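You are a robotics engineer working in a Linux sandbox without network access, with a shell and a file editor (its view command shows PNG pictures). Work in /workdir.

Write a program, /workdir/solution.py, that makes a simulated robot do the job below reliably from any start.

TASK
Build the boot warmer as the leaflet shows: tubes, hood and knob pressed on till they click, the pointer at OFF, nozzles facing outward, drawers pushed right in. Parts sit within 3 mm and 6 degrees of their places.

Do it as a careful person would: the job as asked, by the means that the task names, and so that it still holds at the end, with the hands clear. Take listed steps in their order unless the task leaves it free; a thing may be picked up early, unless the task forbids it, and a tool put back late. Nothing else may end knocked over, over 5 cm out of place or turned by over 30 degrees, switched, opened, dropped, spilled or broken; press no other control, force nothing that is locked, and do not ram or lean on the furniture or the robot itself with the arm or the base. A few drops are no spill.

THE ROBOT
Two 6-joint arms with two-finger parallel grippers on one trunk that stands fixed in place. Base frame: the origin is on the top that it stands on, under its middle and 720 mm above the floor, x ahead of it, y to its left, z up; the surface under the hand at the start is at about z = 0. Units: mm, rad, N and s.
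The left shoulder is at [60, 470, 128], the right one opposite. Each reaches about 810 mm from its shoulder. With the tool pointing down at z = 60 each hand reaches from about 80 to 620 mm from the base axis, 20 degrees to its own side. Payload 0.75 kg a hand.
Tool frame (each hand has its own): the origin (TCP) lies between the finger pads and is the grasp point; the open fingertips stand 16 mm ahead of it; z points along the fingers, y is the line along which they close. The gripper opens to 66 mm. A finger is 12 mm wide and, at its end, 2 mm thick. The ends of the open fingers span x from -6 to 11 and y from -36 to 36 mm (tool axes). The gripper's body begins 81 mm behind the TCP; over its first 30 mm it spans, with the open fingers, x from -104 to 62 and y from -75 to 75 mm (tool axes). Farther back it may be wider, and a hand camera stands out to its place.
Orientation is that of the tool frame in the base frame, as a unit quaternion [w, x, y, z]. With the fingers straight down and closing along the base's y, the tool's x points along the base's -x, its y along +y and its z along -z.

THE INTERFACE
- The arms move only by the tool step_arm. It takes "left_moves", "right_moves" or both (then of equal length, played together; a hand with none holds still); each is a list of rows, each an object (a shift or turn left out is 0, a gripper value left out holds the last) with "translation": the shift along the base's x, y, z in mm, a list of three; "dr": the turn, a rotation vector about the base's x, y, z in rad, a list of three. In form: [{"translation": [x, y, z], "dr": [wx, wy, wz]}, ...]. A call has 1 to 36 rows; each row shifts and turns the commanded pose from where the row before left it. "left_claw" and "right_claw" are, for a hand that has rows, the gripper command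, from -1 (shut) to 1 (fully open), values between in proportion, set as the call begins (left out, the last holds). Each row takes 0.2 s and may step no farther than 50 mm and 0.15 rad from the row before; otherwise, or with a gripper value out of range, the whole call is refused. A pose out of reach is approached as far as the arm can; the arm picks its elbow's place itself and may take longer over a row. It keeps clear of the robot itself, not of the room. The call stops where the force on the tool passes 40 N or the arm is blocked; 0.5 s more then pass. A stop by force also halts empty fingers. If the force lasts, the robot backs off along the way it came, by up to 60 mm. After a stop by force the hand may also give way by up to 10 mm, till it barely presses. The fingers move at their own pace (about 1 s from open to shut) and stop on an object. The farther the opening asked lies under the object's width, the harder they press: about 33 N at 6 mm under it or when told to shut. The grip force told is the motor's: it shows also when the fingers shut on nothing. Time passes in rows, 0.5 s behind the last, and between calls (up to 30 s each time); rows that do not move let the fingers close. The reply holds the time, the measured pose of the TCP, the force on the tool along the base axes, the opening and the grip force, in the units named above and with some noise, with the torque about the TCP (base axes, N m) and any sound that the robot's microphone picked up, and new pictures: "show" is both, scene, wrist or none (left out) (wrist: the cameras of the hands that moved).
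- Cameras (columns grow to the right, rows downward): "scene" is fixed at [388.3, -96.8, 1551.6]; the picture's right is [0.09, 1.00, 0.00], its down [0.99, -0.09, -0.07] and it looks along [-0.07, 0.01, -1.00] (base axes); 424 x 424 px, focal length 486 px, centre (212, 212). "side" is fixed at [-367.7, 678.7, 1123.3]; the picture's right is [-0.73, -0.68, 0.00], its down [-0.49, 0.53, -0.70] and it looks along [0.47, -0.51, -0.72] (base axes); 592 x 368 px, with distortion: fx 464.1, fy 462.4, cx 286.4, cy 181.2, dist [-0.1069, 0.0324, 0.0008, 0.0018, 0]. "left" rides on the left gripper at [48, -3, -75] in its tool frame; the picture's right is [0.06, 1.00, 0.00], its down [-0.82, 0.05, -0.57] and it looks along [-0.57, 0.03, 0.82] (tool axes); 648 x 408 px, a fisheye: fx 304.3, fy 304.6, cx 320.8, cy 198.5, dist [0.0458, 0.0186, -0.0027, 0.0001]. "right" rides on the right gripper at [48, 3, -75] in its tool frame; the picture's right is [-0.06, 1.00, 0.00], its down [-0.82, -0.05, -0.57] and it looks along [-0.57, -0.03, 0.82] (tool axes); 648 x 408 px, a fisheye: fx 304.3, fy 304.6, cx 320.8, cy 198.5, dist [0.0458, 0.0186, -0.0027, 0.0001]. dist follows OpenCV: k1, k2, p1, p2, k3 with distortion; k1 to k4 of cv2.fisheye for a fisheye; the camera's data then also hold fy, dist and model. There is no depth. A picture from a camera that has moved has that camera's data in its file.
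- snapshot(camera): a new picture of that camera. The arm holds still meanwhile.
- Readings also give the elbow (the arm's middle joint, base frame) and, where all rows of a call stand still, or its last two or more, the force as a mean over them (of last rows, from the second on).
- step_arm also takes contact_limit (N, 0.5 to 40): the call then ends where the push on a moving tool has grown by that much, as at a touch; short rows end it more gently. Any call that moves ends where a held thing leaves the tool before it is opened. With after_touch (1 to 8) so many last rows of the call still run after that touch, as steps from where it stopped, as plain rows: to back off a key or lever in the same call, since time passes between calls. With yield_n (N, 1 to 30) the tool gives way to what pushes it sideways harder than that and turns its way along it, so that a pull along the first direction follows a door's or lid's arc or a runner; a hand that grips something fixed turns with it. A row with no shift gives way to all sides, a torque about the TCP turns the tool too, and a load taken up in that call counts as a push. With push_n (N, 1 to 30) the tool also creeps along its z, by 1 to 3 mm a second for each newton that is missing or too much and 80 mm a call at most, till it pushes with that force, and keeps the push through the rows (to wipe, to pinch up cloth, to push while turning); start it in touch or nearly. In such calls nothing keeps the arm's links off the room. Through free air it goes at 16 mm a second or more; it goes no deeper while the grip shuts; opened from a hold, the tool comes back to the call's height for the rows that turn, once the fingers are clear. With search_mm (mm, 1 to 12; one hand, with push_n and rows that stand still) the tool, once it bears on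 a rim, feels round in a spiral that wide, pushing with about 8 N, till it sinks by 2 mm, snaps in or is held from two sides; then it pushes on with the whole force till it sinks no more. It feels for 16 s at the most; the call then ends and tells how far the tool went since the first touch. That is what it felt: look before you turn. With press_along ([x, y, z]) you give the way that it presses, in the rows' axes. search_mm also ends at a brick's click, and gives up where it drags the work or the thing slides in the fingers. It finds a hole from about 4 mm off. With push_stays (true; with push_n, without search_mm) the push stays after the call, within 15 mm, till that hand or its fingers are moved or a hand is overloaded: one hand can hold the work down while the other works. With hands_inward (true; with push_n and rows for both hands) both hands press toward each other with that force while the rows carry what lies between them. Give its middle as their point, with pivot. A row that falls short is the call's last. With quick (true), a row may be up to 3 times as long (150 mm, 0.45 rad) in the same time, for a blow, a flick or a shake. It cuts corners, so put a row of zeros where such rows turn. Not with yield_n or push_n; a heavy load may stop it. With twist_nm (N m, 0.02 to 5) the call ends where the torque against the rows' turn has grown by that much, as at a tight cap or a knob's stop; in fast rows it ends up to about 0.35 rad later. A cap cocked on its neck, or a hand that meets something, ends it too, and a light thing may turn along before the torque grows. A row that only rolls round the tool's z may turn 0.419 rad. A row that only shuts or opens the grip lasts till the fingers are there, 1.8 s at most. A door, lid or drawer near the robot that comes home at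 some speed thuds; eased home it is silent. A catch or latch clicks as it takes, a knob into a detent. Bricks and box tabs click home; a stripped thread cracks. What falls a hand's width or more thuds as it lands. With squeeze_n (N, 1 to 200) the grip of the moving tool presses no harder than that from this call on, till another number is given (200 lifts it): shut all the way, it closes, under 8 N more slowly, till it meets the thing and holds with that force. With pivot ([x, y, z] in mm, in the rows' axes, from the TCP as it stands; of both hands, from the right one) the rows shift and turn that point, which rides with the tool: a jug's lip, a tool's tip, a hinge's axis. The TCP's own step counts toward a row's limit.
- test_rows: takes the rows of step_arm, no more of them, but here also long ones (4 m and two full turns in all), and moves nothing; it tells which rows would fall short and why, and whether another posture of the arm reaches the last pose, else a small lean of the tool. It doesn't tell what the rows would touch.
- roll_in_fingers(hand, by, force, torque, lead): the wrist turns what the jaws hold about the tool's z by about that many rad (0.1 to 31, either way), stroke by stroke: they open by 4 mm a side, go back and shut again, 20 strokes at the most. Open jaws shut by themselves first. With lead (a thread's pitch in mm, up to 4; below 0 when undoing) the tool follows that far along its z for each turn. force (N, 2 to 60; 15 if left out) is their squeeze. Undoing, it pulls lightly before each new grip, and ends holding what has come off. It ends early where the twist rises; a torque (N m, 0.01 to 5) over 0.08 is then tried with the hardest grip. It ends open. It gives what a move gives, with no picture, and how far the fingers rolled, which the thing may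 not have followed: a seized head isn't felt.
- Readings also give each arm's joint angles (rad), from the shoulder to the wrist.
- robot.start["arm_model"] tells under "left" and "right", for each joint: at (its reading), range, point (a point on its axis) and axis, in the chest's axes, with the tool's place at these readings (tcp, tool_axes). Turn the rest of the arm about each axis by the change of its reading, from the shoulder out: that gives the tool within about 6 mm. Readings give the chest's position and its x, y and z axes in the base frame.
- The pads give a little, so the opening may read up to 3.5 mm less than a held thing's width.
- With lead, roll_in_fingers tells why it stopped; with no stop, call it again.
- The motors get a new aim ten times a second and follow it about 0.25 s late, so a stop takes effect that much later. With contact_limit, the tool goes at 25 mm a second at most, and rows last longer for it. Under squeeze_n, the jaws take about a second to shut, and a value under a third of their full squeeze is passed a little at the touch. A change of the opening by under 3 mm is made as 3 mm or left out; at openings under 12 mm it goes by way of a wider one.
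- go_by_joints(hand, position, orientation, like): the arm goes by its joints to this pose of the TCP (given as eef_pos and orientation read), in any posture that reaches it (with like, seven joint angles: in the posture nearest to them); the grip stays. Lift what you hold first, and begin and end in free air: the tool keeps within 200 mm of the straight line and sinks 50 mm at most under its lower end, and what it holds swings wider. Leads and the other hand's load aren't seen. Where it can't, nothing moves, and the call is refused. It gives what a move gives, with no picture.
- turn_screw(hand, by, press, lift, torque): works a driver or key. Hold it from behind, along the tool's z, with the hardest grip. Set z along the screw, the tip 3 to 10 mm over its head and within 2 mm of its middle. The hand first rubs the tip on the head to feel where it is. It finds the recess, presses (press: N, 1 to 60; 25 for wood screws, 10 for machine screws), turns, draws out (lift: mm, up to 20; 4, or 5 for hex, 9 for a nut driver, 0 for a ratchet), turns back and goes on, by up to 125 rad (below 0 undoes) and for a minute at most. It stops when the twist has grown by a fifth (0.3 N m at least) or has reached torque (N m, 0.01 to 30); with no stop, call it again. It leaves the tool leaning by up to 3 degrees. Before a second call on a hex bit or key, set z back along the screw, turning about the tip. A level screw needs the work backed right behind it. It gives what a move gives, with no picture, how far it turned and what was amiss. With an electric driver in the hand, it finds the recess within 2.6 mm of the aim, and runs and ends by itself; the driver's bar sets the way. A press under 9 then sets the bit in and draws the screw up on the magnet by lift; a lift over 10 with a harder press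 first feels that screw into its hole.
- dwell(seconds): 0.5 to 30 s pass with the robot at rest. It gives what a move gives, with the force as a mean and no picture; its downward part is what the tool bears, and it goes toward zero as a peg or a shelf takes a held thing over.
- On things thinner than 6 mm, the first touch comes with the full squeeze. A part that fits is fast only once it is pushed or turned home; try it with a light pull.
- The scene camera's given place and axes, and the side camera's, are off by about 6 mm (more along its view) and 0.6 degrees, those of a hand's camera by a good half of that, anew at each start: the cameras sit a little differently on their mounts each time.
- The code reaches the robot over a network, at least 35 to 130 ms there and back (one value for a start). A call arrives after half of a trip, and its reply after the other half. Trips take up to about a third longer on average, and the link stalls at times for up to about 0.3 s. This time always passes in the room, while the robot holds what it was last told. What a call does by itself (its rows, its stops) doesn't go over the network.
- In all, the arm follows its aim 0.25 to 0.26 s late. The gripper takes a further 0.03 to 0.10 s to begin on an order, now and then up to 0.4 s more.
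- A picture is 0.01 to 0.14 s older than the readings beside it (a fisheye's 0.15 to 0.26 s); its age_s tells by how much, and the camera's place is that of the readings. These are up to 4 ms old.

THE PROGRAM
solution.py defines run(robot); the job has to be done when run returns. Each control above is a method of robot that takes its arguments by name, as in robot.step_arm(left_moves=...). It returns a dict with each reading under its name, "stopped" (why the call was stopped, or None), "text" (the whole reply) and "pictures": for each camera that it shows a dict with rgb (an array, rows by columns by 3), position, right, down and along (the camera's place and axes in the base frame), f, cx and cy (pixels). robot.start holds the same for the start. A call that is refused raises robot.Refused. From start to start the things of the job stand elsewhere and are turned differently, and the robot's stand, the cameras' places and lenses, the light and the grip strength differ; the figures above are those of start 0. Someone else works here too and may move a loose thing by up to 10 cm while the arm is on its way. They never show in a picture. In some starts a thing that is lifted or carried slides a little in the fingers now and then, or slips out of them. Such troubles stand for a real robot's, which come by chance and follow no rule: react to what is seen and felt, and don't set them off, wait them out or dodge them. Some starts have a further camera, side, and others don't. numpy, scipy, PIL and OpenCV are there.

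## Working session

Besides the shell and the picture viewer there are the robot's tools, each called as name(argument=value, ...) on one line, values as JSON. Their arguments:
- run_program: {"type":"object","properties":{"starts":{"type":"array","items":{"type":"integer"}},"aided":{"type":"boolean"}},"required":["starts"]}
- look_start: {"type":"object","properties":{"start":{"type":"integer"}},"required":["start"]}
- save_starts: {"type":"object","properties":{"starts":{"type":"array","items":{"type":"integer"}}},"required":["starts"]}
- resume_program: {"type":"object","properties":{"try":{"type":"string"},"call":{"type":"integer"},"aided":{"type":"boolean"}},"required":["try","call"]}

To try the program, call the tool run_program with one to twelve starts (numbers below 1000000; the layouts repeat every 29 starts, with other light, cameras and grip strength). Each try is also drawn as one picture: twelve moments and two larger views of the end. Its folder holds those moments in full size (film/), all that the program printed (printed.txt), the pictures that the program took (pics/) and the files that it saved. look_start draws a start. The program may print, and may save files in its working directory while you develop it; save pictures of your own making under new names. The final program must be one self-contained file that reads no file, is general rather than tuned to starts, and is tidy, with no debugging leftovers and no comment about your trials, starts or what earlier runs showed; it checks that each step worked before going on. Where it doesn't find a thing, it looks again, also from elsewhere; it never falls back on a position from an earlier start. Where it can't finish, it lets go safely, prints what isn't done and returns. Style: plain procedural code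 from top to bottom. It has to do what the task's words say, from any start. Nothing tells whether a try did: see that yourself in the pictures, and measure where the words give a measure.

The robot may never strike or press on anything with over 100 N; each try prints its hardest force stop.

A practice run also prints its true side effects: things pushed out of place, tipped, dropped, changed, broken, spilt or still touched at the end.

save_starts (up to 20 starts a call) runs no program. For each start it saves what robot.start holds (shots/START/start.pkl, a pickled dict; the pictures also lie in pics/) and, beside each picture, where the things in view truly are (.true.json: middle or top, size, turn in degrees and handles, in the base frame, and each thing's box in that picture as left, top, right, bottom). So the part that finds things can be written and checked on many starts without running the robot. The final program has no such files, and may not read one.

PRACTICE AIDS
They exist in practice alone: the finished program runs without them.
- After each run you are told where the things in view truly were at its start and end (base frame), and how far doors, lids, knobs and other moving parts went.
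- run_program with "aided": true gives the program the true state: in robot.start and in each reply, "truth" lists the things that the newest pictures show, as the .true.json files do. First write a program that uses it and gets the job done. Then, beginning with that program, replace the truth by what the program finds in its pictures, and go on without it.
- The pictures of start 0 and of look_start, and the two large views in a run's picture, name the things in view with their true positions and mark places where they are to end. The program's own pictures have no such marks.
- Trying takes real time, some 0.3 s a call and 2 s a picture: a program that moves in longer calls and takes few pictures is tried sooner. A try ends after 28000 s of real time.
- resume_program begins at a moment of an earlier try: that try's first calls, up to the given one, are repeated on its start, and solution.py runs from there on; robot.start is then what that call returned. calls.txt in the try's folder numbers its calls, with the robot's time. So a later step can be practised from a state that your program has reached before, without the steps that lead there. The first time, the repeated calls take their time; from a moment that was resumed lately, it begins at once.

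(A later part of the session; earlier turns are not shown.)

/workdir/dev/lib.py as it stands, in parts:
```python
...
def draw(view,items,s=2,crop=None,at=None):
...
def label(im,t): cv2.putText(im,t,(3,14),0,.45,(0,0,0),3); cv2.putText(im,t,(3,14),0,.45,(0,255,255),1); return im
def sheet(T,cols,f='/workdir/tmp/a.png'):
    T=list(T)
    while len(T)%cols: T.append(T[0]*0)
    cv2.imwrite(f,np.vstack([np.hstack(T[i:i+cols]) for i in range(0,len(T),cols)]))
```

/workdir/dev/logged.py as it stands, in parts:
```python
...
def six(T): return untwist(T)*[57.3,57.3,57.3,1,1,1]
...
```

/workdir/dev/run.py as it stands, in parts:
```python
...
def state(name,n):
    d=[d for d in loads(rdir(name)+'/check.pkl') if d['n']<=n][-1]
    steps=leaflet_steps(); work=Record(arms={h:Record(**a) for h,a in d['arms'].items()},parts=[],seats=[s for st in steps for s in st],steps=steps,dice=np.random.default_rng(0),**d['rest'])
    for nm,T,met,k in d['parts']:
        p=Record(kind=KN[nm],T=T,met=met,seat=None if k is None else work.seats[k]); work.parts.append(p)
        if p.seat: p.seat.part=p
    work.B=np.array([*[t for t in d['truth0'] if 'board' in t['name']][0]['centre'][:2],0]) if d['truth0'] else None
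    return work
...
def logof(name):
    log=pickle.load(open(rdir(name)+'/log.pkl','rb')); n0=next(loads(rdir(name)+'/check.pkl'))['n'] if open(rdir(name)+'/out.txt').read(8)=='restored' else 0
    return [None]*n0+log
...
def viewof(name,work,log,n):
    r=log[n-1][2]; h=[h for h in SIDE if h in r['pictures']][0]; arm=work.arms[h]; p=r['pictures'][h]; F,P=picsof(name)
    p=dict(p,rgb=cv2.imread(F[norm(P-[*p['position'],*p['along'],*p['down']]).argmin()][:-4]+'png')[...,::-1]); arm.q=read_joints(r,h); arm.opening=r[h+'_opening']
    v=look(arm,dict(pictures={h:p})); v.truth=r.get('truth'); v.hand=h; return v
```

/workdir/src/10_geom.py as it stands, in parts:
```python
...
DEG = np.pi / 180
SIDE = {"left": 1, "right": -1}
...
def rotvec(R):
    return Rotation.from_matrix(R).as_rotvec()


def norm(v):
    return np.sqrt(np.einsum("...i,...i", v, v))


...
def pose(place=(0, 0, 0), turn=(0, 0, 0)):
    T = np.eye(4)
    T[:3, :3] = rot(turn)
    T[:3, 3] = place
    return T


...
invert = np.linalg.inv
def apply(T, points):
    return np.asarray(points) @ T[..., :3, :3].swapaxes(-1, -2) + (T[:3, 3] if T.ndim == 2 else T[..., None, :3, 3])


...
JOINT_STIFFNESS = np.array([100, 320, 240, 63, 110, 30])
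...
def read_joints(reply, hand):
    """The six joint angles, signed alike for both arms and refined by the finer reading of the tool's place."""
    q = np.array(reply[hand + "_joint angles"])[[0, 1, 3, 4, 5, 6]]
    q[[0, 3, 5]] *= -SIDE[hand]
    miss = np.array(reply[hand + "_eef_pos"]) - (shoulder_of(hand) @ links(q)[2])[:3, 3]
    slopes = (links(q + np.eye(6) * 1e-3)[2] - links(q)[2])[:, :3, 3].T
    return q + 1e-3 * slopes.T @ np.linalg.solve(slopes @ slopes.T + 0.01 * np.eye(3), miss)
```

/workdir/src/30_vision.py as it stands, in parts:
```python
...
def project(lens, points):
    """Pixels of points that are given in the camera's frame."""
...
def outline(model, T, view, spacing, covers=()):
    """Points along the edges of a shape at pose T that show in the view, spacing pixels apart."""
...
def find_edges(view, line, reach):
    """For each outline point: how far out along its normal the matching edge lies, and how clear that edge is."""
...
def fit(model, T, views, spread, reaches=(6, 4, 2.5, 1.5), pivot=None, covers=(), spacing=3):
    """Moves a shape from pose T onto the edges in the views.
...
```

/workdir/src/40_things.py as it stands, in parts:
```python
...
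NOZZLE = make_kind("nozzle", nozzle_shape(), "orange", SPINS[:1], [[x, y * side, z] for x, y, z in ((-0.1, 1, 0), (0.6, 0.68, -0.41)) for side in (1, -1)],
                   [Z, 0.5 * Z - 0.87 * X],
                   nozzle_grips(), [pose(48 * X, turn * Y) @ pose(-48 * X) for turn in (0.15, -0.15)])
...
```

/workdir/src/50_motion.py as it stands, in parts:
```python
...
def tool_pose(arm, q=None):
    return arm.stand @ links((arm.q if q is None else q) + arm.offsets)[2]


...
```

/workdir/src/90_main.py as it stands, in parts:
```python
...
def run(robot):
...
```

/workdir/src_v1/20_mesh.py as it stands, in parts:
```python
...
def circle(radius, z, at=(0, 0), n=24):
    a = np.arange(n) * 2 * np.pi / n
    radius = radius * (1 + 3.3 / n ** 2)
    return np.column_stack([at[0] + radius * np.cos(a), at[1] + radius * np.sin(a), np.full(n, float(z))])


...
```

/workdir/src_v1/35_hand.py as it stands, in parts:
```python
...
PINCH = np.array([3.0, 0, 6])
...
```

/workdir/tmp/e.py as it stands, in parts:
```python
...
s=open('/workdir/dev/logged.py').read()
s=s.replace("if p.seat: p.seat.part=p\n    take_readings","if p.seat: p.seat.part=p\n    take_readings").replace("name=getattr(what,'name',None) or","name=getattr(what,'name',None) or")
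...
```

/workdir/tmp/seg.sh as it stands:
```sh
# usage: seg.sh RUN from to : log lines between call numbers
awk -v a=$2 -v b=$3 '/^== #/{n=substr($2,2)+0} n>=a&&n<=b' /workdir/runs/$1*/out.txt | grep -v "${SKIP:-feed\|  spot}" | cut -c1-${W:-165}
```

View /workdir/tmp/a.png

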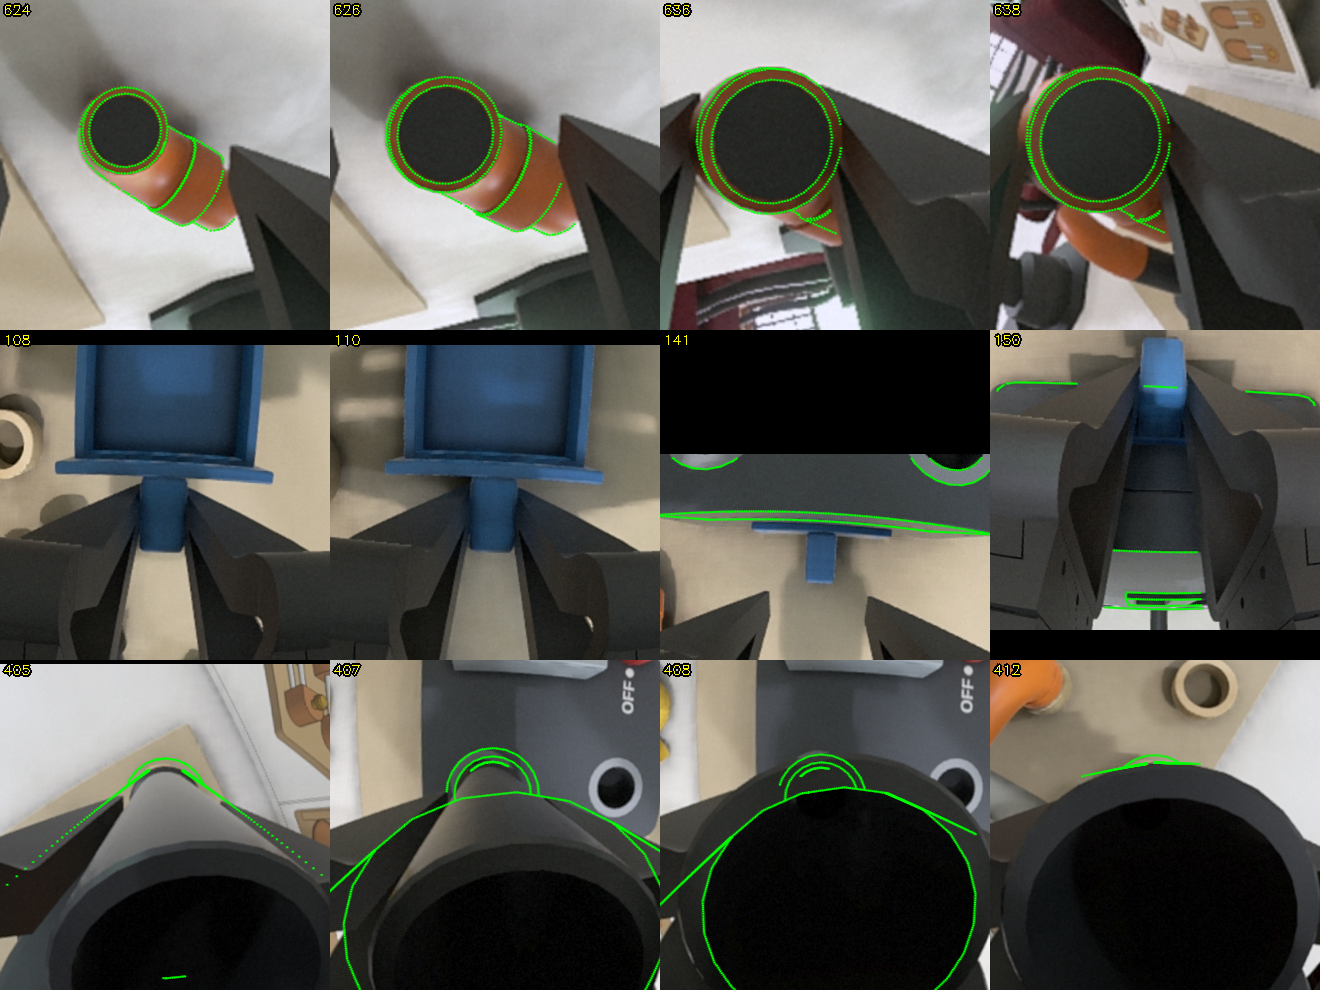

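```bash
cd /workdir && export OMP_NUM_THREADS=1 OPENBLAS_NUM_THREADS=1; cat > tmp/f5.py <<'E'
exec(open('/workdir/dev/run.py').read())
np.set_printoptions(precision=2)
def jac(arm,q):
    T=tool_pose(arm,q); S=tool_pose(arm,q+1e-4*np.eye(6))
    return np.array([np.r_[(s[:3,3]-T[:3,3])/1e-4,1000*rotvec(s[:3,:3]@T[:3,:3].T)/1e-4] for s in S])
rows=[]
for name in sys.argv[1:]:
    log=logof(name); work=state(name,300)
    for n in range(2,len(log)):
        nm,k,r=log[n-1]
        for h in SIDE:
            if nm=='step_arm' and h+'_claw' in k and len(k[h+'_moves'])==5 and log[n-2][2][h+'_grasp_force']>15:
                arm=work.arms[h]; p=log[n-2][2]; q0,q1=read_joints(p,h),read_joints(r,h); J=jac(arm,q0)
                w=np.r_[p[h+'_ft_force'],p[h+'_torque']]; tau=-J@w/1000
                T0,T1=tool_pose(arm,q0),tool_pose(arm,q1)
                print(name[9:],n,'open %.0f'%p[h+'_opening'],'M',w[3:],'lead',(tau/JOINT_STIFFNESS*1000).round(0),'dq',((q1-q0)*1000).round(0),'move',apply(invert(T0)@T1,PINCH).round(1)-PINCH)
E
python3 tmp/f5.py 019_start29 019_start30
```

```text
29 74 open 13 M [-0.06 -0.05  0.04] lead [ 5. -2. -7.  1. -7.  1.] dq [0. 0. 0. 0. 0. 0.] move [0. 0. 0.]
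29 121 open 13 M [0.02 0.04 0.04] lead [-3.  0. -2. -1. -3.  1.] dq [-4. -0. -0. -4. -1.  5.] move [-1.5  1.8 -0.4]
29 163 open 19 M [-0.04  0.06 -0.02] lead [ 0.  4.  5.  2.  5. -0.] dq [ 0. -0. -0.  1.  0.  0.] move [-0.2 -0.3 -0.1]
29 187 open 45 M [-0.1  -0.03  0.09] lead [ 3.  2.  2.  4. -1.  4.] dq [ 0.  0. -0.  7.  0. -4.] move [ 0.7  0.6 -0.1]
29 218 open 45 M [-0.15  0.01 -0.1 ] lead [-5.  3.  6.  6.  5.  1.] dq [-0. -1.  1.  0. -3.  3.] move [-0.1 -0.3 -0.1]
29 252 open 57 M [ 1.01 -0.07  0.59] lead [-12.  -6.  -6.  -6. -11.   0.] dq [ -4.  -1.  -0.  -2. -14.   0.] move [-0.9  4.  -1.5]
29 308 open 28 M [-0.19  0.04 -0.02] lead [-4.  4.  3. -1. -1.  1.] dq [-0. -1.  0.  1. -3. -2.] move [ 0.2 -0.7 -0.3]
29 343 open 31 M [-0.36  0.18  0.01] lead [ 4.  3.  3.  5. -3.  1.] dq [  0.  -2.   1.   0. -13.   0.] move [ 1.9 -1.3 -0.5]
29 376 open 28 M [-0.08  0.04  0.02] lead [-1.  1. -0.  1. -1.  1.] dq [-0. -0. -0. -0. -0.  0.] move [-0.2 -0.1 -0.3]
29 411 open 30 M [ 0.08 -0.15  0.09] lead [-0.  2.  2.  2.  1. -1.] dq [ 0.  0.  0. -0. -1.  5.] move [-0.1 -0.   0. ]
29 446 open 30 M [ 0.04 -0.17  0.05] lead [ 4.  2.  3. -5.  1. -1.] dq [-0. -0.  1. -2.  4. -5.] move [-0.5 -1.   0. ]
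29 480 open 30 M [ 0.03 -0.05  0.08] lead [-3.  0.  0.  1. -0. -0.] dq [-0.  0.  0.  0.  0.  1.] move [ 0.1 -0.1  0. ]
29 514 open 28 M [-0.11  0.03 -0.04] lead [-2. -3. -3. -1. -1. -1.] dq [ 0.  0. -1. -4. -6.  3.] move [ 0.7  1.5 -0.2]
29 546 open 28 M [-0.17  0.02 -0.03] lead [-1.  2.  3.  2.  4. -1.] dq [-0. -0. -0. -0.  4.  4.] move [-0.4  0.6 -0.1]
29 574 open 32 M [0.03 0.07 0.02] lead [-1. -1.  0. -1.  2. -1.] dq [-0. -0.  0.  0. -2. -5.] move [-0.1 -0.2 -0.1]
29 604 open 31 M [ 0.    0.03 -0.15] lead [-5.  3.  5.  6.  0. -2.] dq [ 0. -0.  0.  0.  0.  0.] move [ 0.  -0.2  0. ]
29 636 open 31 M [-0.07 -0.07  0.07] lead [-1.  2.  1.  1.  0.  1.] dq [-0. -0.  3. -3.  1.  3.] move [-0.4  1.1  0.6]
30 57 open 0 M [0.04 0.09 0.  ] lead [-1.  1.  3.  2.  2.  1.] dq [ 0. -1.  1.  0.  3.  0.] move [ 0.5 -0.6  0. ]
30 105 open 13 M [-0.04 -0.11  0.07] lead [-0.  2.  3.  2.  3.  1.] dq [ 1.  0. -1.  2.  2.  0.] move [-0.3 -0.2 -0.2]
30 134 open 31 M [-0.11 -0.06 -0.05] lead [ 1.  3.  2.  1. -2. -2.] dq [ 0. -0. -0.  0. -0.  0.] move [-0.1  0.2 -0.2]
30 180 open 13 M [ 0.02 -0.12 -0.01] lead [ 0. -2. -4.  3. -3.  1.] dq [-0.  0. -1. -0.  0.  4.] move [-0.1 -0.2 -0.1]
30 211 open 19 M [-0.01  0.01 -0.02] lead [ 4.  0.  3.  1.  6. -1.] dq [ 0. -1.  0. -2. -0.  0.] move [ 0.   0.2 -0.4]
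30 250 open 45 M [0.24 0.15 0.09] lead [ 2. -0.  0.  2. -1.  1.] dq [  0.  -2.   1.   0. -10.   0.] move [ 1.2  1.7 -0.8]
30 284 open 57 M [1.04 0.03 0.27] lead [ -3.  -6.  -7.  -5. -10.  -1.] dq [ -5.  -1.   0.  -3. -12.  -2.] move [-1.8  4.  -0.9]
30 318 open 28 M [-0.26 -0.11 -0.02] lead [-8.  1.  2.  1.  1.  4.] dq [-5.  1. -0. -0. -1. 12.] move [-0.9 -2.5  0.7]
30 351 open 31 M [0.18 0.48 0.01] lead [ 0. -0. -0.  4. -3.  0.] dq [  0.  -1.   1.   0. -12.   0.] move [ 1.5 -1.5 -0.1]
30 387 open 30 M [-0.01 -0.08 -0.01] lead [-7.  1.  3.  3.  2.  0.] dq [ 0.  0.  2. -0. -3.  4.] move [-0.7 -0.2  0.2]
30 423 open 30 M [-0.17  0.09 -0.12] lead [ 0.  3.  7.  8. -1.  0.] dq [ 0. -0.  2.  7. -1. -5.] move [-1.8  0.7  0. ]
30 458 open 30 M [ 0.19 -0.16  0.11] lead [ 4.  1.  5.  9.  2. -2.] dq [-1. -0.  0.  9. -1. -5.] move [-1.2  0.6  0.1]
30 490 open 30 M [0.1  0.02 0.  ] lead [-7. -3. -5. -5. -5. -0.] dq [ -2.  -1.   1.   0. -12.   0.] move [ 2.3 -0.8 -0.4]
30 517 open 28 M [ 0.13 -0.04 -0.04] lead [-2. -2. -6. -0. -6. -1.] dq [ 2. -0. -3. -4.  4.  4.] move [ 0.1 -0.2 -0.8]
30 554 open 31 M [-0.02 -0.01 -0.1 ] lead [ 4. -4. -3.  5.  2. -1.] dq [ 0. -1.  2.  3. -1. -2.] move [ 0.2 -0.3  0. ]
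30 590 open 31 M [-0.01  0.    0.03] lead [-2.  6.  8.  4.  0.  0.] dq [ 0.  0.  2. -2. -0.  0.] move [-0.8 -0.1  0. ]
30 619 open 27 M [-0.12 -0.07 -0.04] lead [-4. -1. -1. -1.  1.  1.] dq [ 1. -1.  4. -0. -5.  0.] move [-0.4  0.1  0.9]
```

```bash
cd /workdir && sh tmp/seg.sh 019_start33 520 720 | grep -v "support\|   at\|shut\|again\|press 1[24]" | cut -c1-125 | tail -62; for s in 29 30 31 34; do grep -B3 "placed nozzle" runs/019_start$s/out.txt | grep "placed nozzle" | head -4 | cut -c1-110; done
```

```text
== #542 t=1032 nozzle right cost 4.0 grip 155 from [ 138.3 -267.2   20.7] to holder [-42.6  95.6 159. ]
   seen 0.78 [ 0.4  0.5 -0.3 -0.3 -0.   1.5] err[ 0.  -0.2  1.2] yaw -22/-22 tilt 82/82
   seen 0.71 [ 0.  -0.  -0.  -0.  -0.1  0. ] err[ 0.  -0.3  1.2] yaw -22/-22 tilt 82/82
   held 0.66 263 [ 1.1 -0.8 -0.9 -0.4  0.4 -0.5] open 31.7 err[-0.7 -0.5  0.7] yaw -20/-20 tilt 81/82
   held 0.36 90 [ 0.4  0.9 -0.3  0.  -0.  -0.3] open 31.7 err[-0.8 -1.2 -0.3] yaw 29/29 tilt 0/1
   held 0.34 72 [ 0.4  1.  -0.4  0.   0.  -0.3] open 31.7 err[-0.4 -1.2 -0.3] yaw 29/29 tilt 1/2
   mouth [0. 0.] [-0.  -0.4 21. ] [-0.3 -0.8 -1.7]
      eased [ 0.3  1.  -0.2] [-0.3 -3.6 -0.1]
   left 0.41 err[-0.8 -0.5 -0.2] yaw 29/30 tilt 1/0
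== #571 t=1088 nozzle left cost 0.0 grip 3 from [-29.8 103.5 180.8] to seat [-43.7  94.1 159. ]
   seen 0.68 [-0.5 -0.2  1.9  1.5  0.3  1.6] err[ 0.7 -0.2  1.4] yaw 31/30 tilt 1/0
   seen 0.58 [-1.  -0.4 -0.6 -0.  -0.2 -0.2] err[ 0.7 -0.4  1.2] yaw 30/30 tilt 0/0
   held 0.47 154 [ 0.4 -2.4 -0.6 -0.8  1.4  1.2] open 28.3 err[-0.6 -1.   0.5] yaw 31/32 tilt 2/1
   held 0.49 216 [ 0.6  1.4 -0.4  0.8  0.2  0. ] open 28.3 err[-0.3 -0.2  1. ] yaw 90/91 tilt 2/3
   held 0.49 213 [ 0.   0.2 -0.2  0.1  0.1  0.1] open 28.3 err[0.5 0.3 0.5] yaw 90/90 tilt 0/0
   mouth [0. 0.] [ 0.3  0.2 21.7] [ 2.  -4.1  0.9]
      eased [0.1 0.  0.5] [ 1.5 -2.5  3.4]
   placed nozzle 0.61 [-1.1 -0.3  0.5  0.1 -1.   0.6] err[0.6 0.1 0.9] yaw 90/90 tilt 1/0
== #600 t=1133 nozzle right cost 10.6 grip 439 from [ 125.2 -140.3   30.3] to flat [-214.7   92.3   23.9]
   seen 0.68 [-0.2 -0.3 -0.1  1.1 -0.3  0.7] err[ 1.3 -0.6  1. ] yaw -19/-18 tilt 114/115
   seen 0.68 [ 0.   0.3  0.2 -0.2  0.1 -0.2] err[ 1.1 -0.5  0.8] yaw -19/-18 tilt 115/115
   held 0.70 384 [-0.4 -0.2  0.6 -0.1  0.4  0.6] open 25.0 err[ 1.2 -0.1 -0. ] yaw -20/-19 tilt 114/114
   held 0.71 393 [-0.3 -0.  -0.1 -0.1  0.1  0.2] open 25.0 err[-0.4 -0.4 -0.5] yaw -45/-45 tilt 113/113
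   held 0.70 379 [-0.2 -0.  -0.  -0.   0.1  0. ] open 25.0 err[ 0.8 -0.7 -0. ] yaw -45/-45 tilt 114/114
   mouth [0. 0.] [0.3 1.  6.6] [ 0.1 -1.8 -1.3]
   left 0.53 err[ 0.1 -0.6  0.4] yaw -44/-44 tilt 115/115
== #632 t=1185 nozzle left cost 3.5 grip 185 from [-187.9   95.4   21.4] to seat [ 43.   95.6 219. ]
   seen 0.64 [-0.9  0.4 -0.5 -0.1  0.4  0. ] err[-0.  -0.2  0.4] yaw -44/-44 tilt 115/115
   seen 0.56 [-0.  -0.2 -0.1 -1.6 -0.2 -0.2] err[-1.6 -0.4  0.2] yaw -44/-44 tilt 115/115
   held 0.52 320 [ 0.6 -0.   0.3  1.4  0.4 -1.6] open 30.7 err[ 0.3  0.1 -0.3] yaw -45/-45 tilt 115/115
   held 0.58 452 [-1.4 -0.6  0.9  0.3  0.  -0.3] open 30.7 err[0.5 1.  1.1] yaw 87/88 tilt 1/1
   held 0.59 466 [-0.3 -0.1  0.3  0.1  0.   0.1] open 30.7 err[0.2 0.9 1. ] yaw 90/91 tilt 1/3
   mouth [0. 0.] [-0.1  0.4 20.2] [ 1.2 -0.1 -2.5]
      eased [0.4 0.5 1.2] [-0.3  0.  -0.6]
   placed nozzle 0.73 [-1.5  0.3  1.6  1.1 -0.4  3.8] err[-0.1  1.   0.6] yaw 91/92 tilt 1/0
== #663 t=1242 nozzle left cost 0.0 grip 4 from [ 41.2 110.5 244.5] to MEND [ 41.8  93.9 219. ]
   seen 0.82 [ 1.6  0.5  0.3  1.5  0.9 -2. ] err[-0.3  0.5  1.5] yaw 92/92 tilt 2/0
   seen 0.76 [-0.9 -0.3 -0.7 -0.2 -0.4 -0.2] err[-0.5  0.1  1.4] yaw 91/92 tilt 1/0
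   held 0.60 239 [ 0.3 -1.2 -0.   0.1  1.3  1.4] open 28.3 err[-0.1 -0.6  1.3] yaw 91/92 tilt 2/1
      eased [ 0.4 -0.5  1.4] [-1.2  0.8  0.9]
   placed nozzle 0.78 [-1.2 -0.3  3.3  1.3  0.4  1.3] err[-0.4  0.3  0.5] yaw 93/94 tilt 1/0
== #683 inspect
   placed drawer 0.61 [ 0.7 -0.9 -0.1  0.5 -0.4  0.5] err[-0.4  0.4  0.5] yaw 90/90 tilt 1/0
   placed knob 0.83 [ 0.7 -0.6 -1.  -0.1  0.1  1. ] err[ 0.1 -0.1  0.5] yaw 89/-92 tilt 1/0
   placed nozzle 0.68 [1.3 0.6 5.1 0.4 0.2 1.1] err[-0.1  0.3 -0.2] yaw 95/94 tilt 1/0
   placed nozzle 0.76 [ 0.7  0.2  1.   0.2 -0.2  1.1] err[ 0.2  0.8 -0.1] yaw 91/90 tilt 1/0
   placed drawer 0.48 [-0.6 -0.1  0.   0.8 -0.3 -0.1] err[-0.8 -0.1  0.3] yaw -90/-90 tilt 1/0
   placed nozzle 0.75 [-0.1 -0.9 -0.4  0.4 -0.4  0.5] err[0.9 0.4 0. ] yaw -90/-91 tilt 1/0
   placed nozzle 0.65 [-1.   1.  -3.   0.9 -0.9  1.2] err[-0.   0.1  0.2] yaw -93/-92 tilt 1/0
== #693 t=1323 nozzle left cost 0.0 grip 5 from [ 42.3 111.8 241.7] to MEND [ 43.4  95.6 219. ]
   seen 0.75 [ 0.7 -0.1 -0.1 -0.7  0.5 -0.6] err[-0.4  1.3  0.2] yaw 95/94 tilt 1/0
   seen 0.64 [ 0.4  0.8  0.5 -0.1 -0.  -0.6] err[-0.5  1.3 -0.4] yaw 96/94 tilt 2/0
   held 0.44 218 [ 0.9 -0.6  0.6  0.2  0.9 -0.9] open 28.3 err[-1.   1.   0.7] yaw 95/94 tilt 3/1
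      press 16 [-0.5  0.3  2.6] [-1.2 -0.6 14.3] [-1.3 -0.6  0.2]
      eased [-0.4  0.   2.8] [-1.7  1.6 -2.7]
   placed nozzle 0.64 [-0.9  0.   3.7  2.5 -0.1  2.3] err[0.1 1.  1.3] yaw 94/94 tilt 1/0
END #719 t=1364 cpu=172 mem=269 []
   placed nozzle 0.85 [-0.1  0.6 -0.1 -0.1  0.1  1. ] err[-0.1  0.6  1. ] yaw -90/-90 tilt 1/0
   placed nozzle 0.78 [ 0.4 -0.2  0.9  0.4  0.2  0.4] err[0.1 0.1 0.5] yaw 91/90 tilt 0/0
   placed nozzle 0.85 [-0.9  0.8  0.8 -0.3  0.5  1.1] err[-1.   0.2  0.7] yaw -89/-90 tilt 1/0
   placed nozzle 0.66 [ 0.9  1.2  1.2 -0.4  0.2  2. ] err[-0.4  0.5  0.6] yaw 91/90 tilt 2/0
   placed nozzle 0.86 [-0.   0.6 -0.5 -1.   0.7  1.5] err[ 0.  -1.3  1.2] yaw 89/90 tilt 1/0
   placed nozzle 0.88 [ 0.5  0.6  0.2 -0.3 -0.5  1. ] err[0.  0.5 1.5] yaw -90/-90 tilt 1/0
   placed nozzle 0.78 [-0.8  0.8 -1.7 -0.2  0.9  1.9] err[-1.2  0.7  0.8] yaw -92/-92 tilt 1/0
   placed nozzle 0.72 [-0.  -1.1 -0.1  1.3 -0.1  0.9] err[ 0.1 -0.5 -0.1] yaw 90/90 tilt 1/0
   placed nozzle 0.90 [-0.2  1.7 -2.   0.  -0.7  1.2] err[-0.4  0.3  0.5] yaw -92/-92 tilt 2/0
   placed nozzle 0.53 [ 1.  -0.  -3.5  1.6  0.3  0.7] err[0.5 1.5 1. ] yaw 86/85 tilt 1/0
   placed nozzle 0.37 [ 0.9 -0.2 -0.7 -1.4  1.5 -0.1] err[-0.7 -1.  -0.3] yaw 89/90 tilt 1/0
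   placed nozzle 0.58 [-1.  -0.2 -1.1 -0.1 -0.2  0.6] err[-0.5  0.2  0.1] yaw 89/90 tilt 1/0
   placed nozzle 0.88 [-0.2  0.   0.1 -0.8 -0.1  0.9] err[0.1 1.2 1.3] yaw -90/-90 tilt 0/0
   placed nozzle 0.70 [ 0.2  0.2  1.3  0.2 -0.2  0.8] err[ 0.1 -0.6  0.9] yaw 91/90 tilt 0/0
   placed nozzle 0.84 [ 0.7  0.8  0.2 -0.5  0.5  2.2] err[0.6 0.4 0.8] yaw -90/-91 tilt 1/0
   placed nozzle 0.83 [-0.1  0.5  0.2  0.6  0.2  1.6] err[-0.6 -0.7  1.4] yaw 90/91 tilt 0/0
```

```bash
cd /workdir && export OMP_NUM_THREADS=1 OPENBLAS_NUM_THREADS=1; cat > tmp/f6.py <<'E'
exec(open('/workdir/dev/run.py').read())
name=sys.argv[1]; a,b=map(int,sys.argv[2:4]); log=logof(name); work=state(name,a); R0=None
for n in range(a,b+1):
    nm,k,r=log[n-1]
    for h in SIDE:
        if h+'_moves' in k:
            T=tool_pose(work.arms[h],read_joints(r,h)); R0=T[:3,:3] if R0 is None else R0
            print(n,len(k[h+'_moves']),'turn',rotvec(T[:3,:3]@R0.T)/DEG,'pinch',apply(T,PINCH),'F',r[h+'_ft_force'],r[h+'_torque'],r[h+'_opening'],[(t['yaw'],t['tilt']) for t in r.get('truth',[]) if r['pictures'] and sys.argv[4] in t['name'] and norm(t['centre']-work.B-apply(T,PINCH))<(45 if r[h+'_opening']<35 else 95)])
E
python3 tmp/f6.py 019_start33 700 718 nozzle; grep "^==" runs/019_start31/out.txt | tail -7 | cut -c1-120
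```

```text
700 1 turn [0. 0. 0.] pinch [ 41.5  99.4 236.8] F [-3.4, 3.5, -3.0] [-0.1, -0.04, 0.03] 51.2 []
701 1 turn [-0.3 -0.8 -0.4] pinch [ 43.8  98.4 240.9] F [0.0, 0.9, -1.7] [0.01, 0.04, -0.03] 51.2 []
702 1 turn [-0.8 -1.2 -0.3] pinch [ 44.1  98.2 243.4] F [3.4, -4.6, 1.4] [0.07, 0.07, -0.03] 51.2 []
703 7 turn [-1.3 -1.2 -0.3] pinch [ 43.8  98.4 244.9] F [2.2, -2.0, 1.1] [0.0, 0.02, -0.01] 28.3 []
704 3 turn [-1.3 -1.2 -0.3] pinch [ 43.6  98.6 245. ] F [1.7, -3.2, 0.8] [0.0, 0.02, 0.01] 28.3 [(94.0, 1)]
705 5 turn [-0.5 -3.7 -4.9] pinch [ 42.9  97.1 244.6] F [0.8, -0.2, 3.0] [0.18, 0.26, 0.02] 28.3 []
706 1 turn [-0.5 -3.9 -5.3] pinch [ 42.8  97.  244.7] F [-0.3, 1.4, 3.7] [0.33, 0.29, 0.0] 28.3 []
707 1 turn [-0.6 -3.9 -5.4] pinch [ 42.8  96.8 244.7] F [-0.9, 2.5, 3.7] [0.41, 0.21, -0.02] 28.3 []
708 1 turn [-1.2 -4.2 -5.2] pinch [ 42.7  96.7 244.7] F [-2.3, 4.8, 7.0] [0.41, 0.3, -0.06] 28.3 []
709 2 turn [-2.  -4.7 -5. ] pinch [ 42.7  96.6 244.8] F [-5.0, 8.6, 16.3] [0.44, 0.49, -0.1] 28.3 []
710 1 turn [-2.1 -4.6 -4.9] pinch [ 42.7  96.6 244.8] F [-0.9, 3.5, 12.7] [0.08, 0.23, 0.02] 28.3 []
711 1 turn [-2.1 -4.6 -4.9] pinch [ 42.7  96.7 244.7] F [-0.9, -0.4, 14.0] [-0.03, 0.21, 0.04] 28.3 []
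712 1 turn [-2.1 -4.6 -4.9] pinch [ 42.6  96.9 244.7] F [-1.2, -0.6, 14.3] [-0.12, 0.15, 0.03] 28.3 []
713 1 turn [-2.1 -4.6 -4.9] pinch [ 42.7  96.7 244.8] F [-2.3, 3.6, 3.9] [0.23, 0.33, -0.03] 28.3 []
714 1 turn [-2.2 -4.6 -4.9] pinch [ 42.7  96.7 244.9] F [-1.7, 1.6, -2.7] [-0.01, 0.02, 0.0] 28.3 []
715 5 turn [-2.7 -5.1 -4.7] pinch [ 44.4  95.2 245.9] F [2.2, -2.2, 1.0] [0.07, 0.09, -0.04] 51.2 []
716 2 turn [-2.5 -5.  -5. ] pinch [ 42.4  98.4 257.4] F [-0.2, -0.6, -2.0] [-0.08, -0.07, 0.03] 51.2 []
717 4 turn [-2.7 -5.  -4.7] pinch [ 44.1 104.8 275. ] F [-0.2, -0.2, -1.1] [-0.02, -0.11, 0.01] 51.2 [(94.0, 0)]
718 4 turn [-3.  -5.2 -4.5] pinch [ 43.  113.3 306.9] F [-0.6, 0.4, -2.1] [-0.14, -0.04, -0.01] 51.2 [(94.0, 0)]
== #482 t=890 nozzle right cost 0.0 grip 2 from [  94.1 -295.4   49.2] to seat [-43.1 -94.7 159. ]
== #513 t=936 nozzle left cost 0.1 grip 5 from [ 79.8 199.   50.4] to seat [-42.4  95.5 159. ]
== #548 t=1003 nozzle right cost 2.0 grip 289 from [ 137.6 -220.5   22.1] to seat [ 44.2  95.  219. ]
== #589 t=1086 nozzle left cost 14.2 grip 797 from [164.6 135.8  21.2] to flat [-213.1  175.3   23.9]
== #622 t=1148 nozzle right cost 2.6 grip 427 from [-198.5  151.7   22. ] to seat [ 43.2 -95.7 219. ]
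== #739 t=1338 nozzle right cost 0.6 grip 6 from [ 22.1 -90.2 242. ] to seat [ 43.2 -95.1 219. ]
== #775 inspect
```

```bash
cd /workdir && export OMP_NUM_THREADS=1 OPENBLAS_NUM_THREADS=1; cat > tmp/g1.py <<'E'
exec(open('/workdir/dev/run.py').read())
name='019_start32'; log=logof(name); tiles=[]
for n,yaw in ((571,91),(572,91),(574,91),(657,-91),(658,-91)):
    work=state(name,n); v=viewof(name,work,log,n); T0=pose([43,95*np.sign(yaw),219],yaw*DEG*Z)
    f=fit(NOZZLE.model,T0,[v],[.05]*3+[2.5]*3,(4,2.5,1.5),pose(apply(T0,NOZZLE.middle)))
    print(n,f.met,f.gain,f.length,f.moved*[57,57,57,1,1,1])
    for dz in (-3,0,3):
        g=fit(NOZZLE.model,pose(dz*Z)@T0,[v],[.05]*3+[2.5]*3,(8,6,4,2.5,1.5),pose(apply(T0,NOZZLE.middle))); print('    ',dz,'%.2f'%g.met,int(g.gain),six(invert(T0)@g.T))
    at=apply(T0,[45,0,48]); im=draw(v,[],6,400,at); line=outline(NOZZLE.model,f.T,v,3); o,c=find_edges(v,line,1.5); cc=(project(v.lens,apply(invert(v.camera),at))*6).astype(int)
    for u,nn,oo,q in zip(line.pixels,line.normal,o,c):
        p=((u+.5)*6-.5-cc+200).astype(int); cv2.circle(im,tuple(p),2,(0,int(255*q),int(255*(1-q))),-1)
    tiles.append(label(im,str(n)))
sheet(tiles,3)
E
python3 tmp/g1.py
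```

```text
571 0.7258950974364533 153.6254256988778 336 [ 3.6  0.2 -0.3 -0.3  0.   1.3]
     -3 0.77 168 [-0.6 -2.7 -1.2  0.9  0.4 -0.9]
     0 0.77 166 [-0.3 -3.2 -1.   1.2  0.4 -0.5]
     3 0.78 168 [ 0.7 -4.8  0.2  2.1  0.5  1.2]
572 0.6761128110531303 134.75856217649994 333 [ 2.6  0.  -1.1 -0.2 -0.1  0.2]
     -3 0.72 149 [ 0.  -4.2 -1.   1.1  0.5 -1.5]
     0 0.58 121 [ 0.4 -5.5 -0.4  2.3  0.1  1.2]
     3 0.59 129 [ 1.2 -5.2  0.3  2.5  0.3  2.2]
574 0.624185376871307 158.3302860403069 417 [-0.7 -0.5 -0.5  0.4 -0.5 -0.8]
     -3 0.61 152 [ 0.  -3.5 -0.2 -0.2 -0.1 -2.4]
     0 0.62 152 [-0.  -3.4 -0.1 -0.2 -0.2 -2.1]
     3 0.67 159 [-0.1 -3.1 -0.1 -0.1 -0.2 -1.8]
657 0.8080908739492648 194.66698724358315 363 [-4.3 -0.8  1.1  1.   0.2  2.2]
     -3 0.77 182 [ 1.4 -4.6  1.3  1.2  1.2  0.1]
     0 0.72 176 [ 0.8 -5.8  1.2  2.1  1.1  1. ]
     3 0.74 178 [ 0.5 -6.4  1.1  2.5  1.   1.4]
658 0.7685688427953256 185.10422430129722 366 [-0.2 -0.5  0.6  1.  -0.2  2.4]
     -3 0.76 181 [ 0.9  0.1  0.9 -0.1  1.2  1.9]
     0 0.77 185 [ 0.6 -0.2  0.7  0.2  1.1  2.3]
     3 0.76 175 [ 0.4 -0.5  0.6  0.5  1.   2.7]
```

View /workdir/tmp/a.png

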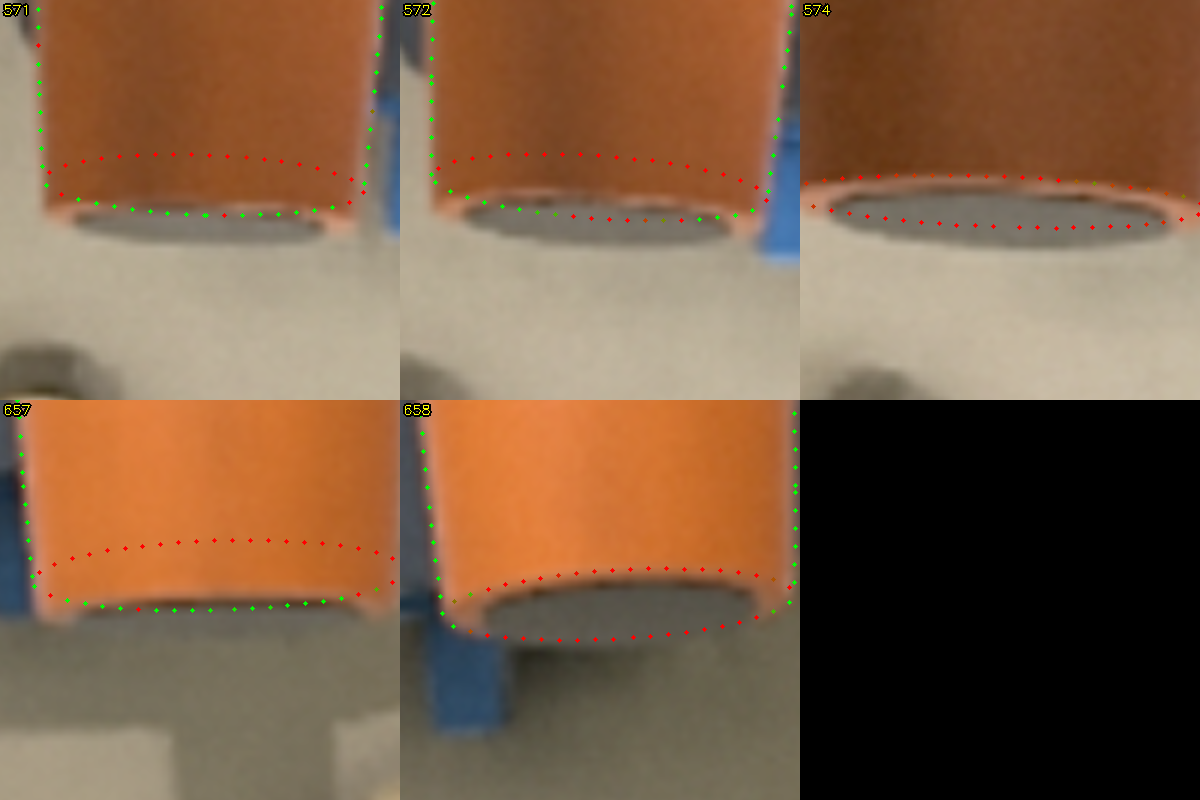

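```bash
cd /workdir && cat src/60_calibrate.py
```

```text
# ---------------------------------------------------------------- looking

def park(work, arm):
    rest = rest_posture(arm, np.clip(arm.q[5], -1.5, 1.5))
    if np.abs(arm.q - rest)[:3].max() > 0.15:
        travel(work, arm, rest)


def pose_view(arm, view):
    """Works out from the joints' readings where the camera and the fingers were when the picture was taken."""
    view.tool = tool_pose(arm, view.q)
    view.camera = view.tool @ arm.mount
    view.covers = [(FINGERS[side], view.tool @ pose(side * view.opening / 2 * Y)) for side in (1, -1)]
    return view


def look(arm, reply):
    view = make_view(reply["pictures"][arm.hand], None)
    view.q, view.opening = arm.q, arm.opening
    return pose_view(arm, view)


def viewpoints(work, arm, spots, count, distances):
    """Postures from which the hand's camera sees the spots from many sides, in the order in which to visit them."""
    dice, n = work.dice, 2500
    tilts = about(2, dice.uniform(-np.pi, np.pi, n)) @ about(1, np.pi - dice.uniform(0, 0.95, n))
    cameras = tilts @ about(2, dice.uniform(-np.pi, np.pi, n)) @ about(0, -0.2)
    cameras[:, :3, 3] = spots[dice.integers(len(spots), size=n)] - tilts[:, :3, 2] * dice.uniform(*distances, (n, 1))
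    tools = cameras @ invert(arm.mount)
    qs = solve(arm, tools)
    qs = qs[(strain(qs) < 0.4) & (tools[:, 2, 2] < -0.45) & (tools[:, 2, 3] > max(work.unseen_height, 80) + 30)][:250]
    fixed, loose, _ = gaps(work, arm, qs, arm.opening, part_cloud(work))
    qs = qs[np.minimum(fixed, loose.min(1)) > 25]
    cameras = tool_pose(arm, qs) @ arm.mount
    lines = spots - cameras[:, None, :3, 3]
    column, row = np.moveaxis(project(arm.lens, lines @ cameras[:, :3, :3]) - [arm.lens["cx"], arm.lens["cy"]], -1, 0)
    seen = (np.abs(column) < 270) & (row > -170) & (row < np.where(np.abs(column) < 70, 100, 20))
    worth = seen * ramp(norm(lines), 1.5 * distances[1], 0.8 * distances[1])
    lines, chosen, fresh = unit(lines), [], np.ones(len(qs))
    for _ in range(min(count, len(qs))):
        best = (worth.sum(1) * (0.4 + fresh) * (fresh > 0)).argmax()
        worth *= 1 - seen[best] * (0.45 + 0.5 * ramp(norm(lines - lines[best]), 0.7, 0.15))
        fresh = np.minimum(fresh, norm(qs - qs[best]) / 2)
        chosen.append(qs[best])
    ordered = [arm.q]
    while chosen:
        ordered.append(chosen.pop(norm(np.array(chosen) - ordered[-1]).argmin()))
    return ordered[1:]


def tour(work, arm, spots, count, distances=(250, 380)):
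    """Takes pictures of the spots from up to count places, and yields them one by one."""
    park(work, work.arms[OTHER[arm.hand]])
    for q in viewpoints(work, arm, spots, count, distances):
        try:
            yield look(arm, travel(work, arm, q, picture=True))
        except NoWay:
            continue


# ---------------------------------------------------------------- finding the board and calibrating the arms

def landmarks(with_board):
    """Pairs of points on the base and maybe the board; the first of each pair looks bluer and brighter than the second."""
    def rim(half_x, half_y, z, n):
        corners = rectangle(half_x, half_y, z)
        return np.concatenate([np.linspace(a, b, n + 2)[1:-1] for a, b in zip(corners, np.roll(corners, 1, 0))])

    pairs = [[circle(radius, BASE_TOP, at, 8) for radius in (16.7, other)] for at in SOCKETS for other in (9, 24)]
    pairs += [[rim(80 + side, 130 + side, BASE_TOP, 6) for side in (width, -width)] for width in (4, 11)]
    pairs += [[rim(145 + side, 420 + side, BOARD_TOP, 8) for side in (width, -width)] for width in (5, 14) if with_board]
    return np.concatenate(pairs, 1)


def match_landmarks(view, pivot, turns, shifts, with_board=True):
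    """Tries the board turned about pivot and shifted along its axes; gives the pose that matches best, and how well."""
    image = np.log(cv2.GaussianBlur(view.colour[..., 2], (0, 0), 1.2) + 0.05)
    points, best = apply(invert(pivot), landmarks(with_board).reshape(-1, 3)).astype(np.float32), np.eye(4)
    for scale in (1, 0.35, 0.15):
        axes = [np.arange(-reach, reach + 1e-6, step) * scale for reach, step in (*turns, *shifts)]
        tries = grid(*[axis if scale == 1 else axis[np.sort(np.argsort(np.abs(axis))[:7])] for axis in axes])
        moves = about(0, tries[:, 0]) @ about(1, tries[:, 1]) @ about(2, tries[:, 2])
        moves[:, :3, 3] = tries[:, 3:]
        moves, scores = best @ moves, []
        for some in np.array_split((invert(view.camera) @ pivot @ moves).astype(np.float32), len(moves) // 500 + 1):
            bright, dim = np.split(sample(image, project(view.lens, apply(some, points))), 2, 1)
            scores.append(np.clip(bright - dim, -0.15, 0.4).mean(1))
        best = moves[np.concatenate(scores).argmax()]
    return pivot @ best @ invert(pivot), np.concatenate(scores).max()


def find_board(robot):
    """The board's pose in the robot's frame, roughly, from the fixed cameras."""
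    for camera in ("scene", "side" if "side" in robot.start["pictures"] else "scene", "scene"):
        picture = robot.snapshot(camera=camera)["pictures"][camera]
        view = make_view(picture, invert(pose(350 * X)) @ given_camera(picture))
        T, match = match_landmarks(view, np.eye(4), [(0, 1), (0, 1), (0.45, 0.03)], [(200, 8), (240, 8), (0, 1)])
        if match > 0.14:
            return pose(350 * X) @ T
    raise Trouble("the work board is not to be seen")


def sight_fixture(view, roughly):
    """Measures from the board and the base where the camera was; roughly tells that it is known only to some degrees."""
    T = np.eye(4)
    if roughly:
        T = match_landmarks(view, view.camera, [(0.21, 0.015), (0.21, 0.015), (0.16, 0.04)], [(0, 1), (0, 1), (30, 15)])[0]
    found = fit(FIXTURE, T, [view], [0.03] * 3 + [20] * 3, (8, 6, 4, 2.5, 1.5), pivot=view.camera, spacing=5)
    doubt = 9 * invert(found.firmness + 1e-6 * np.eye(6)) + np.diag(np.square([0.002] * 3 + [0.5] * 3))
    return Record(q=view.q, camera=invert(found.T) @ view.camera, met=found.met, weight=np.linalg.cholesky(invert(doubt)).T)


def adjust(arm, sightings):
    """Finds the joints' offsets, the camera's seat and the arm's stand that explain the sightings best."""
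    spread = np.r_[[0.02] * 3, [0.06] * 3, [0.007] * 3, [3] * 3, 0.01, 0.01, 0.025, 25, 25, 10]
    qs = np.array([sighting.q for sighting in sightings])

    def misses(x):
        x = x * spread
        arm.offsets, arm.mount, arm.stand = x[:6], arm.given_mount @ twist(x[6:12]), arm.given_stand @ twist(x[12:])
        cameras = invert(tool_pose(arm, qs) @ arm.mount)
        return np.array([s.weight @ untwist(camera @ s.camera) for s, camera in zip(sightings, cameras)])

    x, trust = np.zeros(18), np.ones(len(sightings))
    for scale in (100, 30, 10, 5, 4, 3, 3):
        miss = misses(x)
        slopes = np.array([((misses(x + 0.01 * d) - miss) * trust[:, None]).ravel() for d in np.eye(18)]) * 100
        x -= np.linalg.solve(slopes @ slopes.T + np.eye(18), slopes @ (miss * trust[:, None]).ravel() + x)
        trust = 1 / np.sqrt(1 + (norm(misses(x)) / scale) ** 2)
    return norm(misses(x))


def bench_spots(work, low, high):
    """Points of a grid on the free part of the bench."""
    spots = grid(np.arange(low[0], high[0], 30), np.arange(low[1], high[1], 30), [20.0])
    return spots[(room_gap(work, spots) > 0) & (np.abs(spots[:, 1]) < BENCH_END) & (support_gap(work, spots) > -10)]


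def calibrate(work, arm):
    """Looks at the base and then all over the arm's half of the bench; returns the pictures."""
    sightings, views = [], []
    for attempt in range(3):
        for view in tour(work, arm, grid([-60, 0, 60], [-110, 0, 110], [BASE_TOP]), 6, (230, 330)):
            sighting = max(sight_fixture(view, True), sight_fixture(view, False), key=lambda sighting: sighting.met)
            views.append(view)
            if sighting.met > 0.4:
                sightings.append(sighting)
                misses = adjust(arm, sightings)
        if len(sightings) >= 4 and (misses < 6).sum() >= 4:
            break
    else:
        raise Trouble(f"the {arm.hand} arm could not be calibrated")
    for view in tour(work, arm, bench_spots(work, *HALVES[arm.hand]), 10):
        sighting = sight_fixture(view, False)
        views.append(view)
        if sighting.met > 0.4:
            sightings.append(sighting)
            adjust(arm, sightings)
    return [pose_view(arm, view) for view in views]


def set_up(work):
    """Parks the arms and finds where they stand, seen from the board."""
    robot = work.robot
    for hand in SIDE:
        picture = robot.start["pictures"][hand]
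        mount = invert(read_tool(robot.start, hand)) @ given_camera(picture)
        work.arms[hand] = Record(hand=hand, offsets=np.zeros(6), mount=mount, given_mount=mount, lead=np.zeros(6), held=None,
                                 lens=make_view(picture, None).lens)
    take_readings(work, robot.start)
    for arm in work.arms.values():
        rest = rest_posture(arm, 0)
        steer(work, arm, [np.r_[arm.q[0], rest[1:]], rest], opening=66)
    to_board = invert(find_board(robot))
    work.mast = to_board[:3, 3]
    for arm in work.arms.values():
        arm.stand = arm.given_stand = to_board @ shoulder_of(arm.hand)
```

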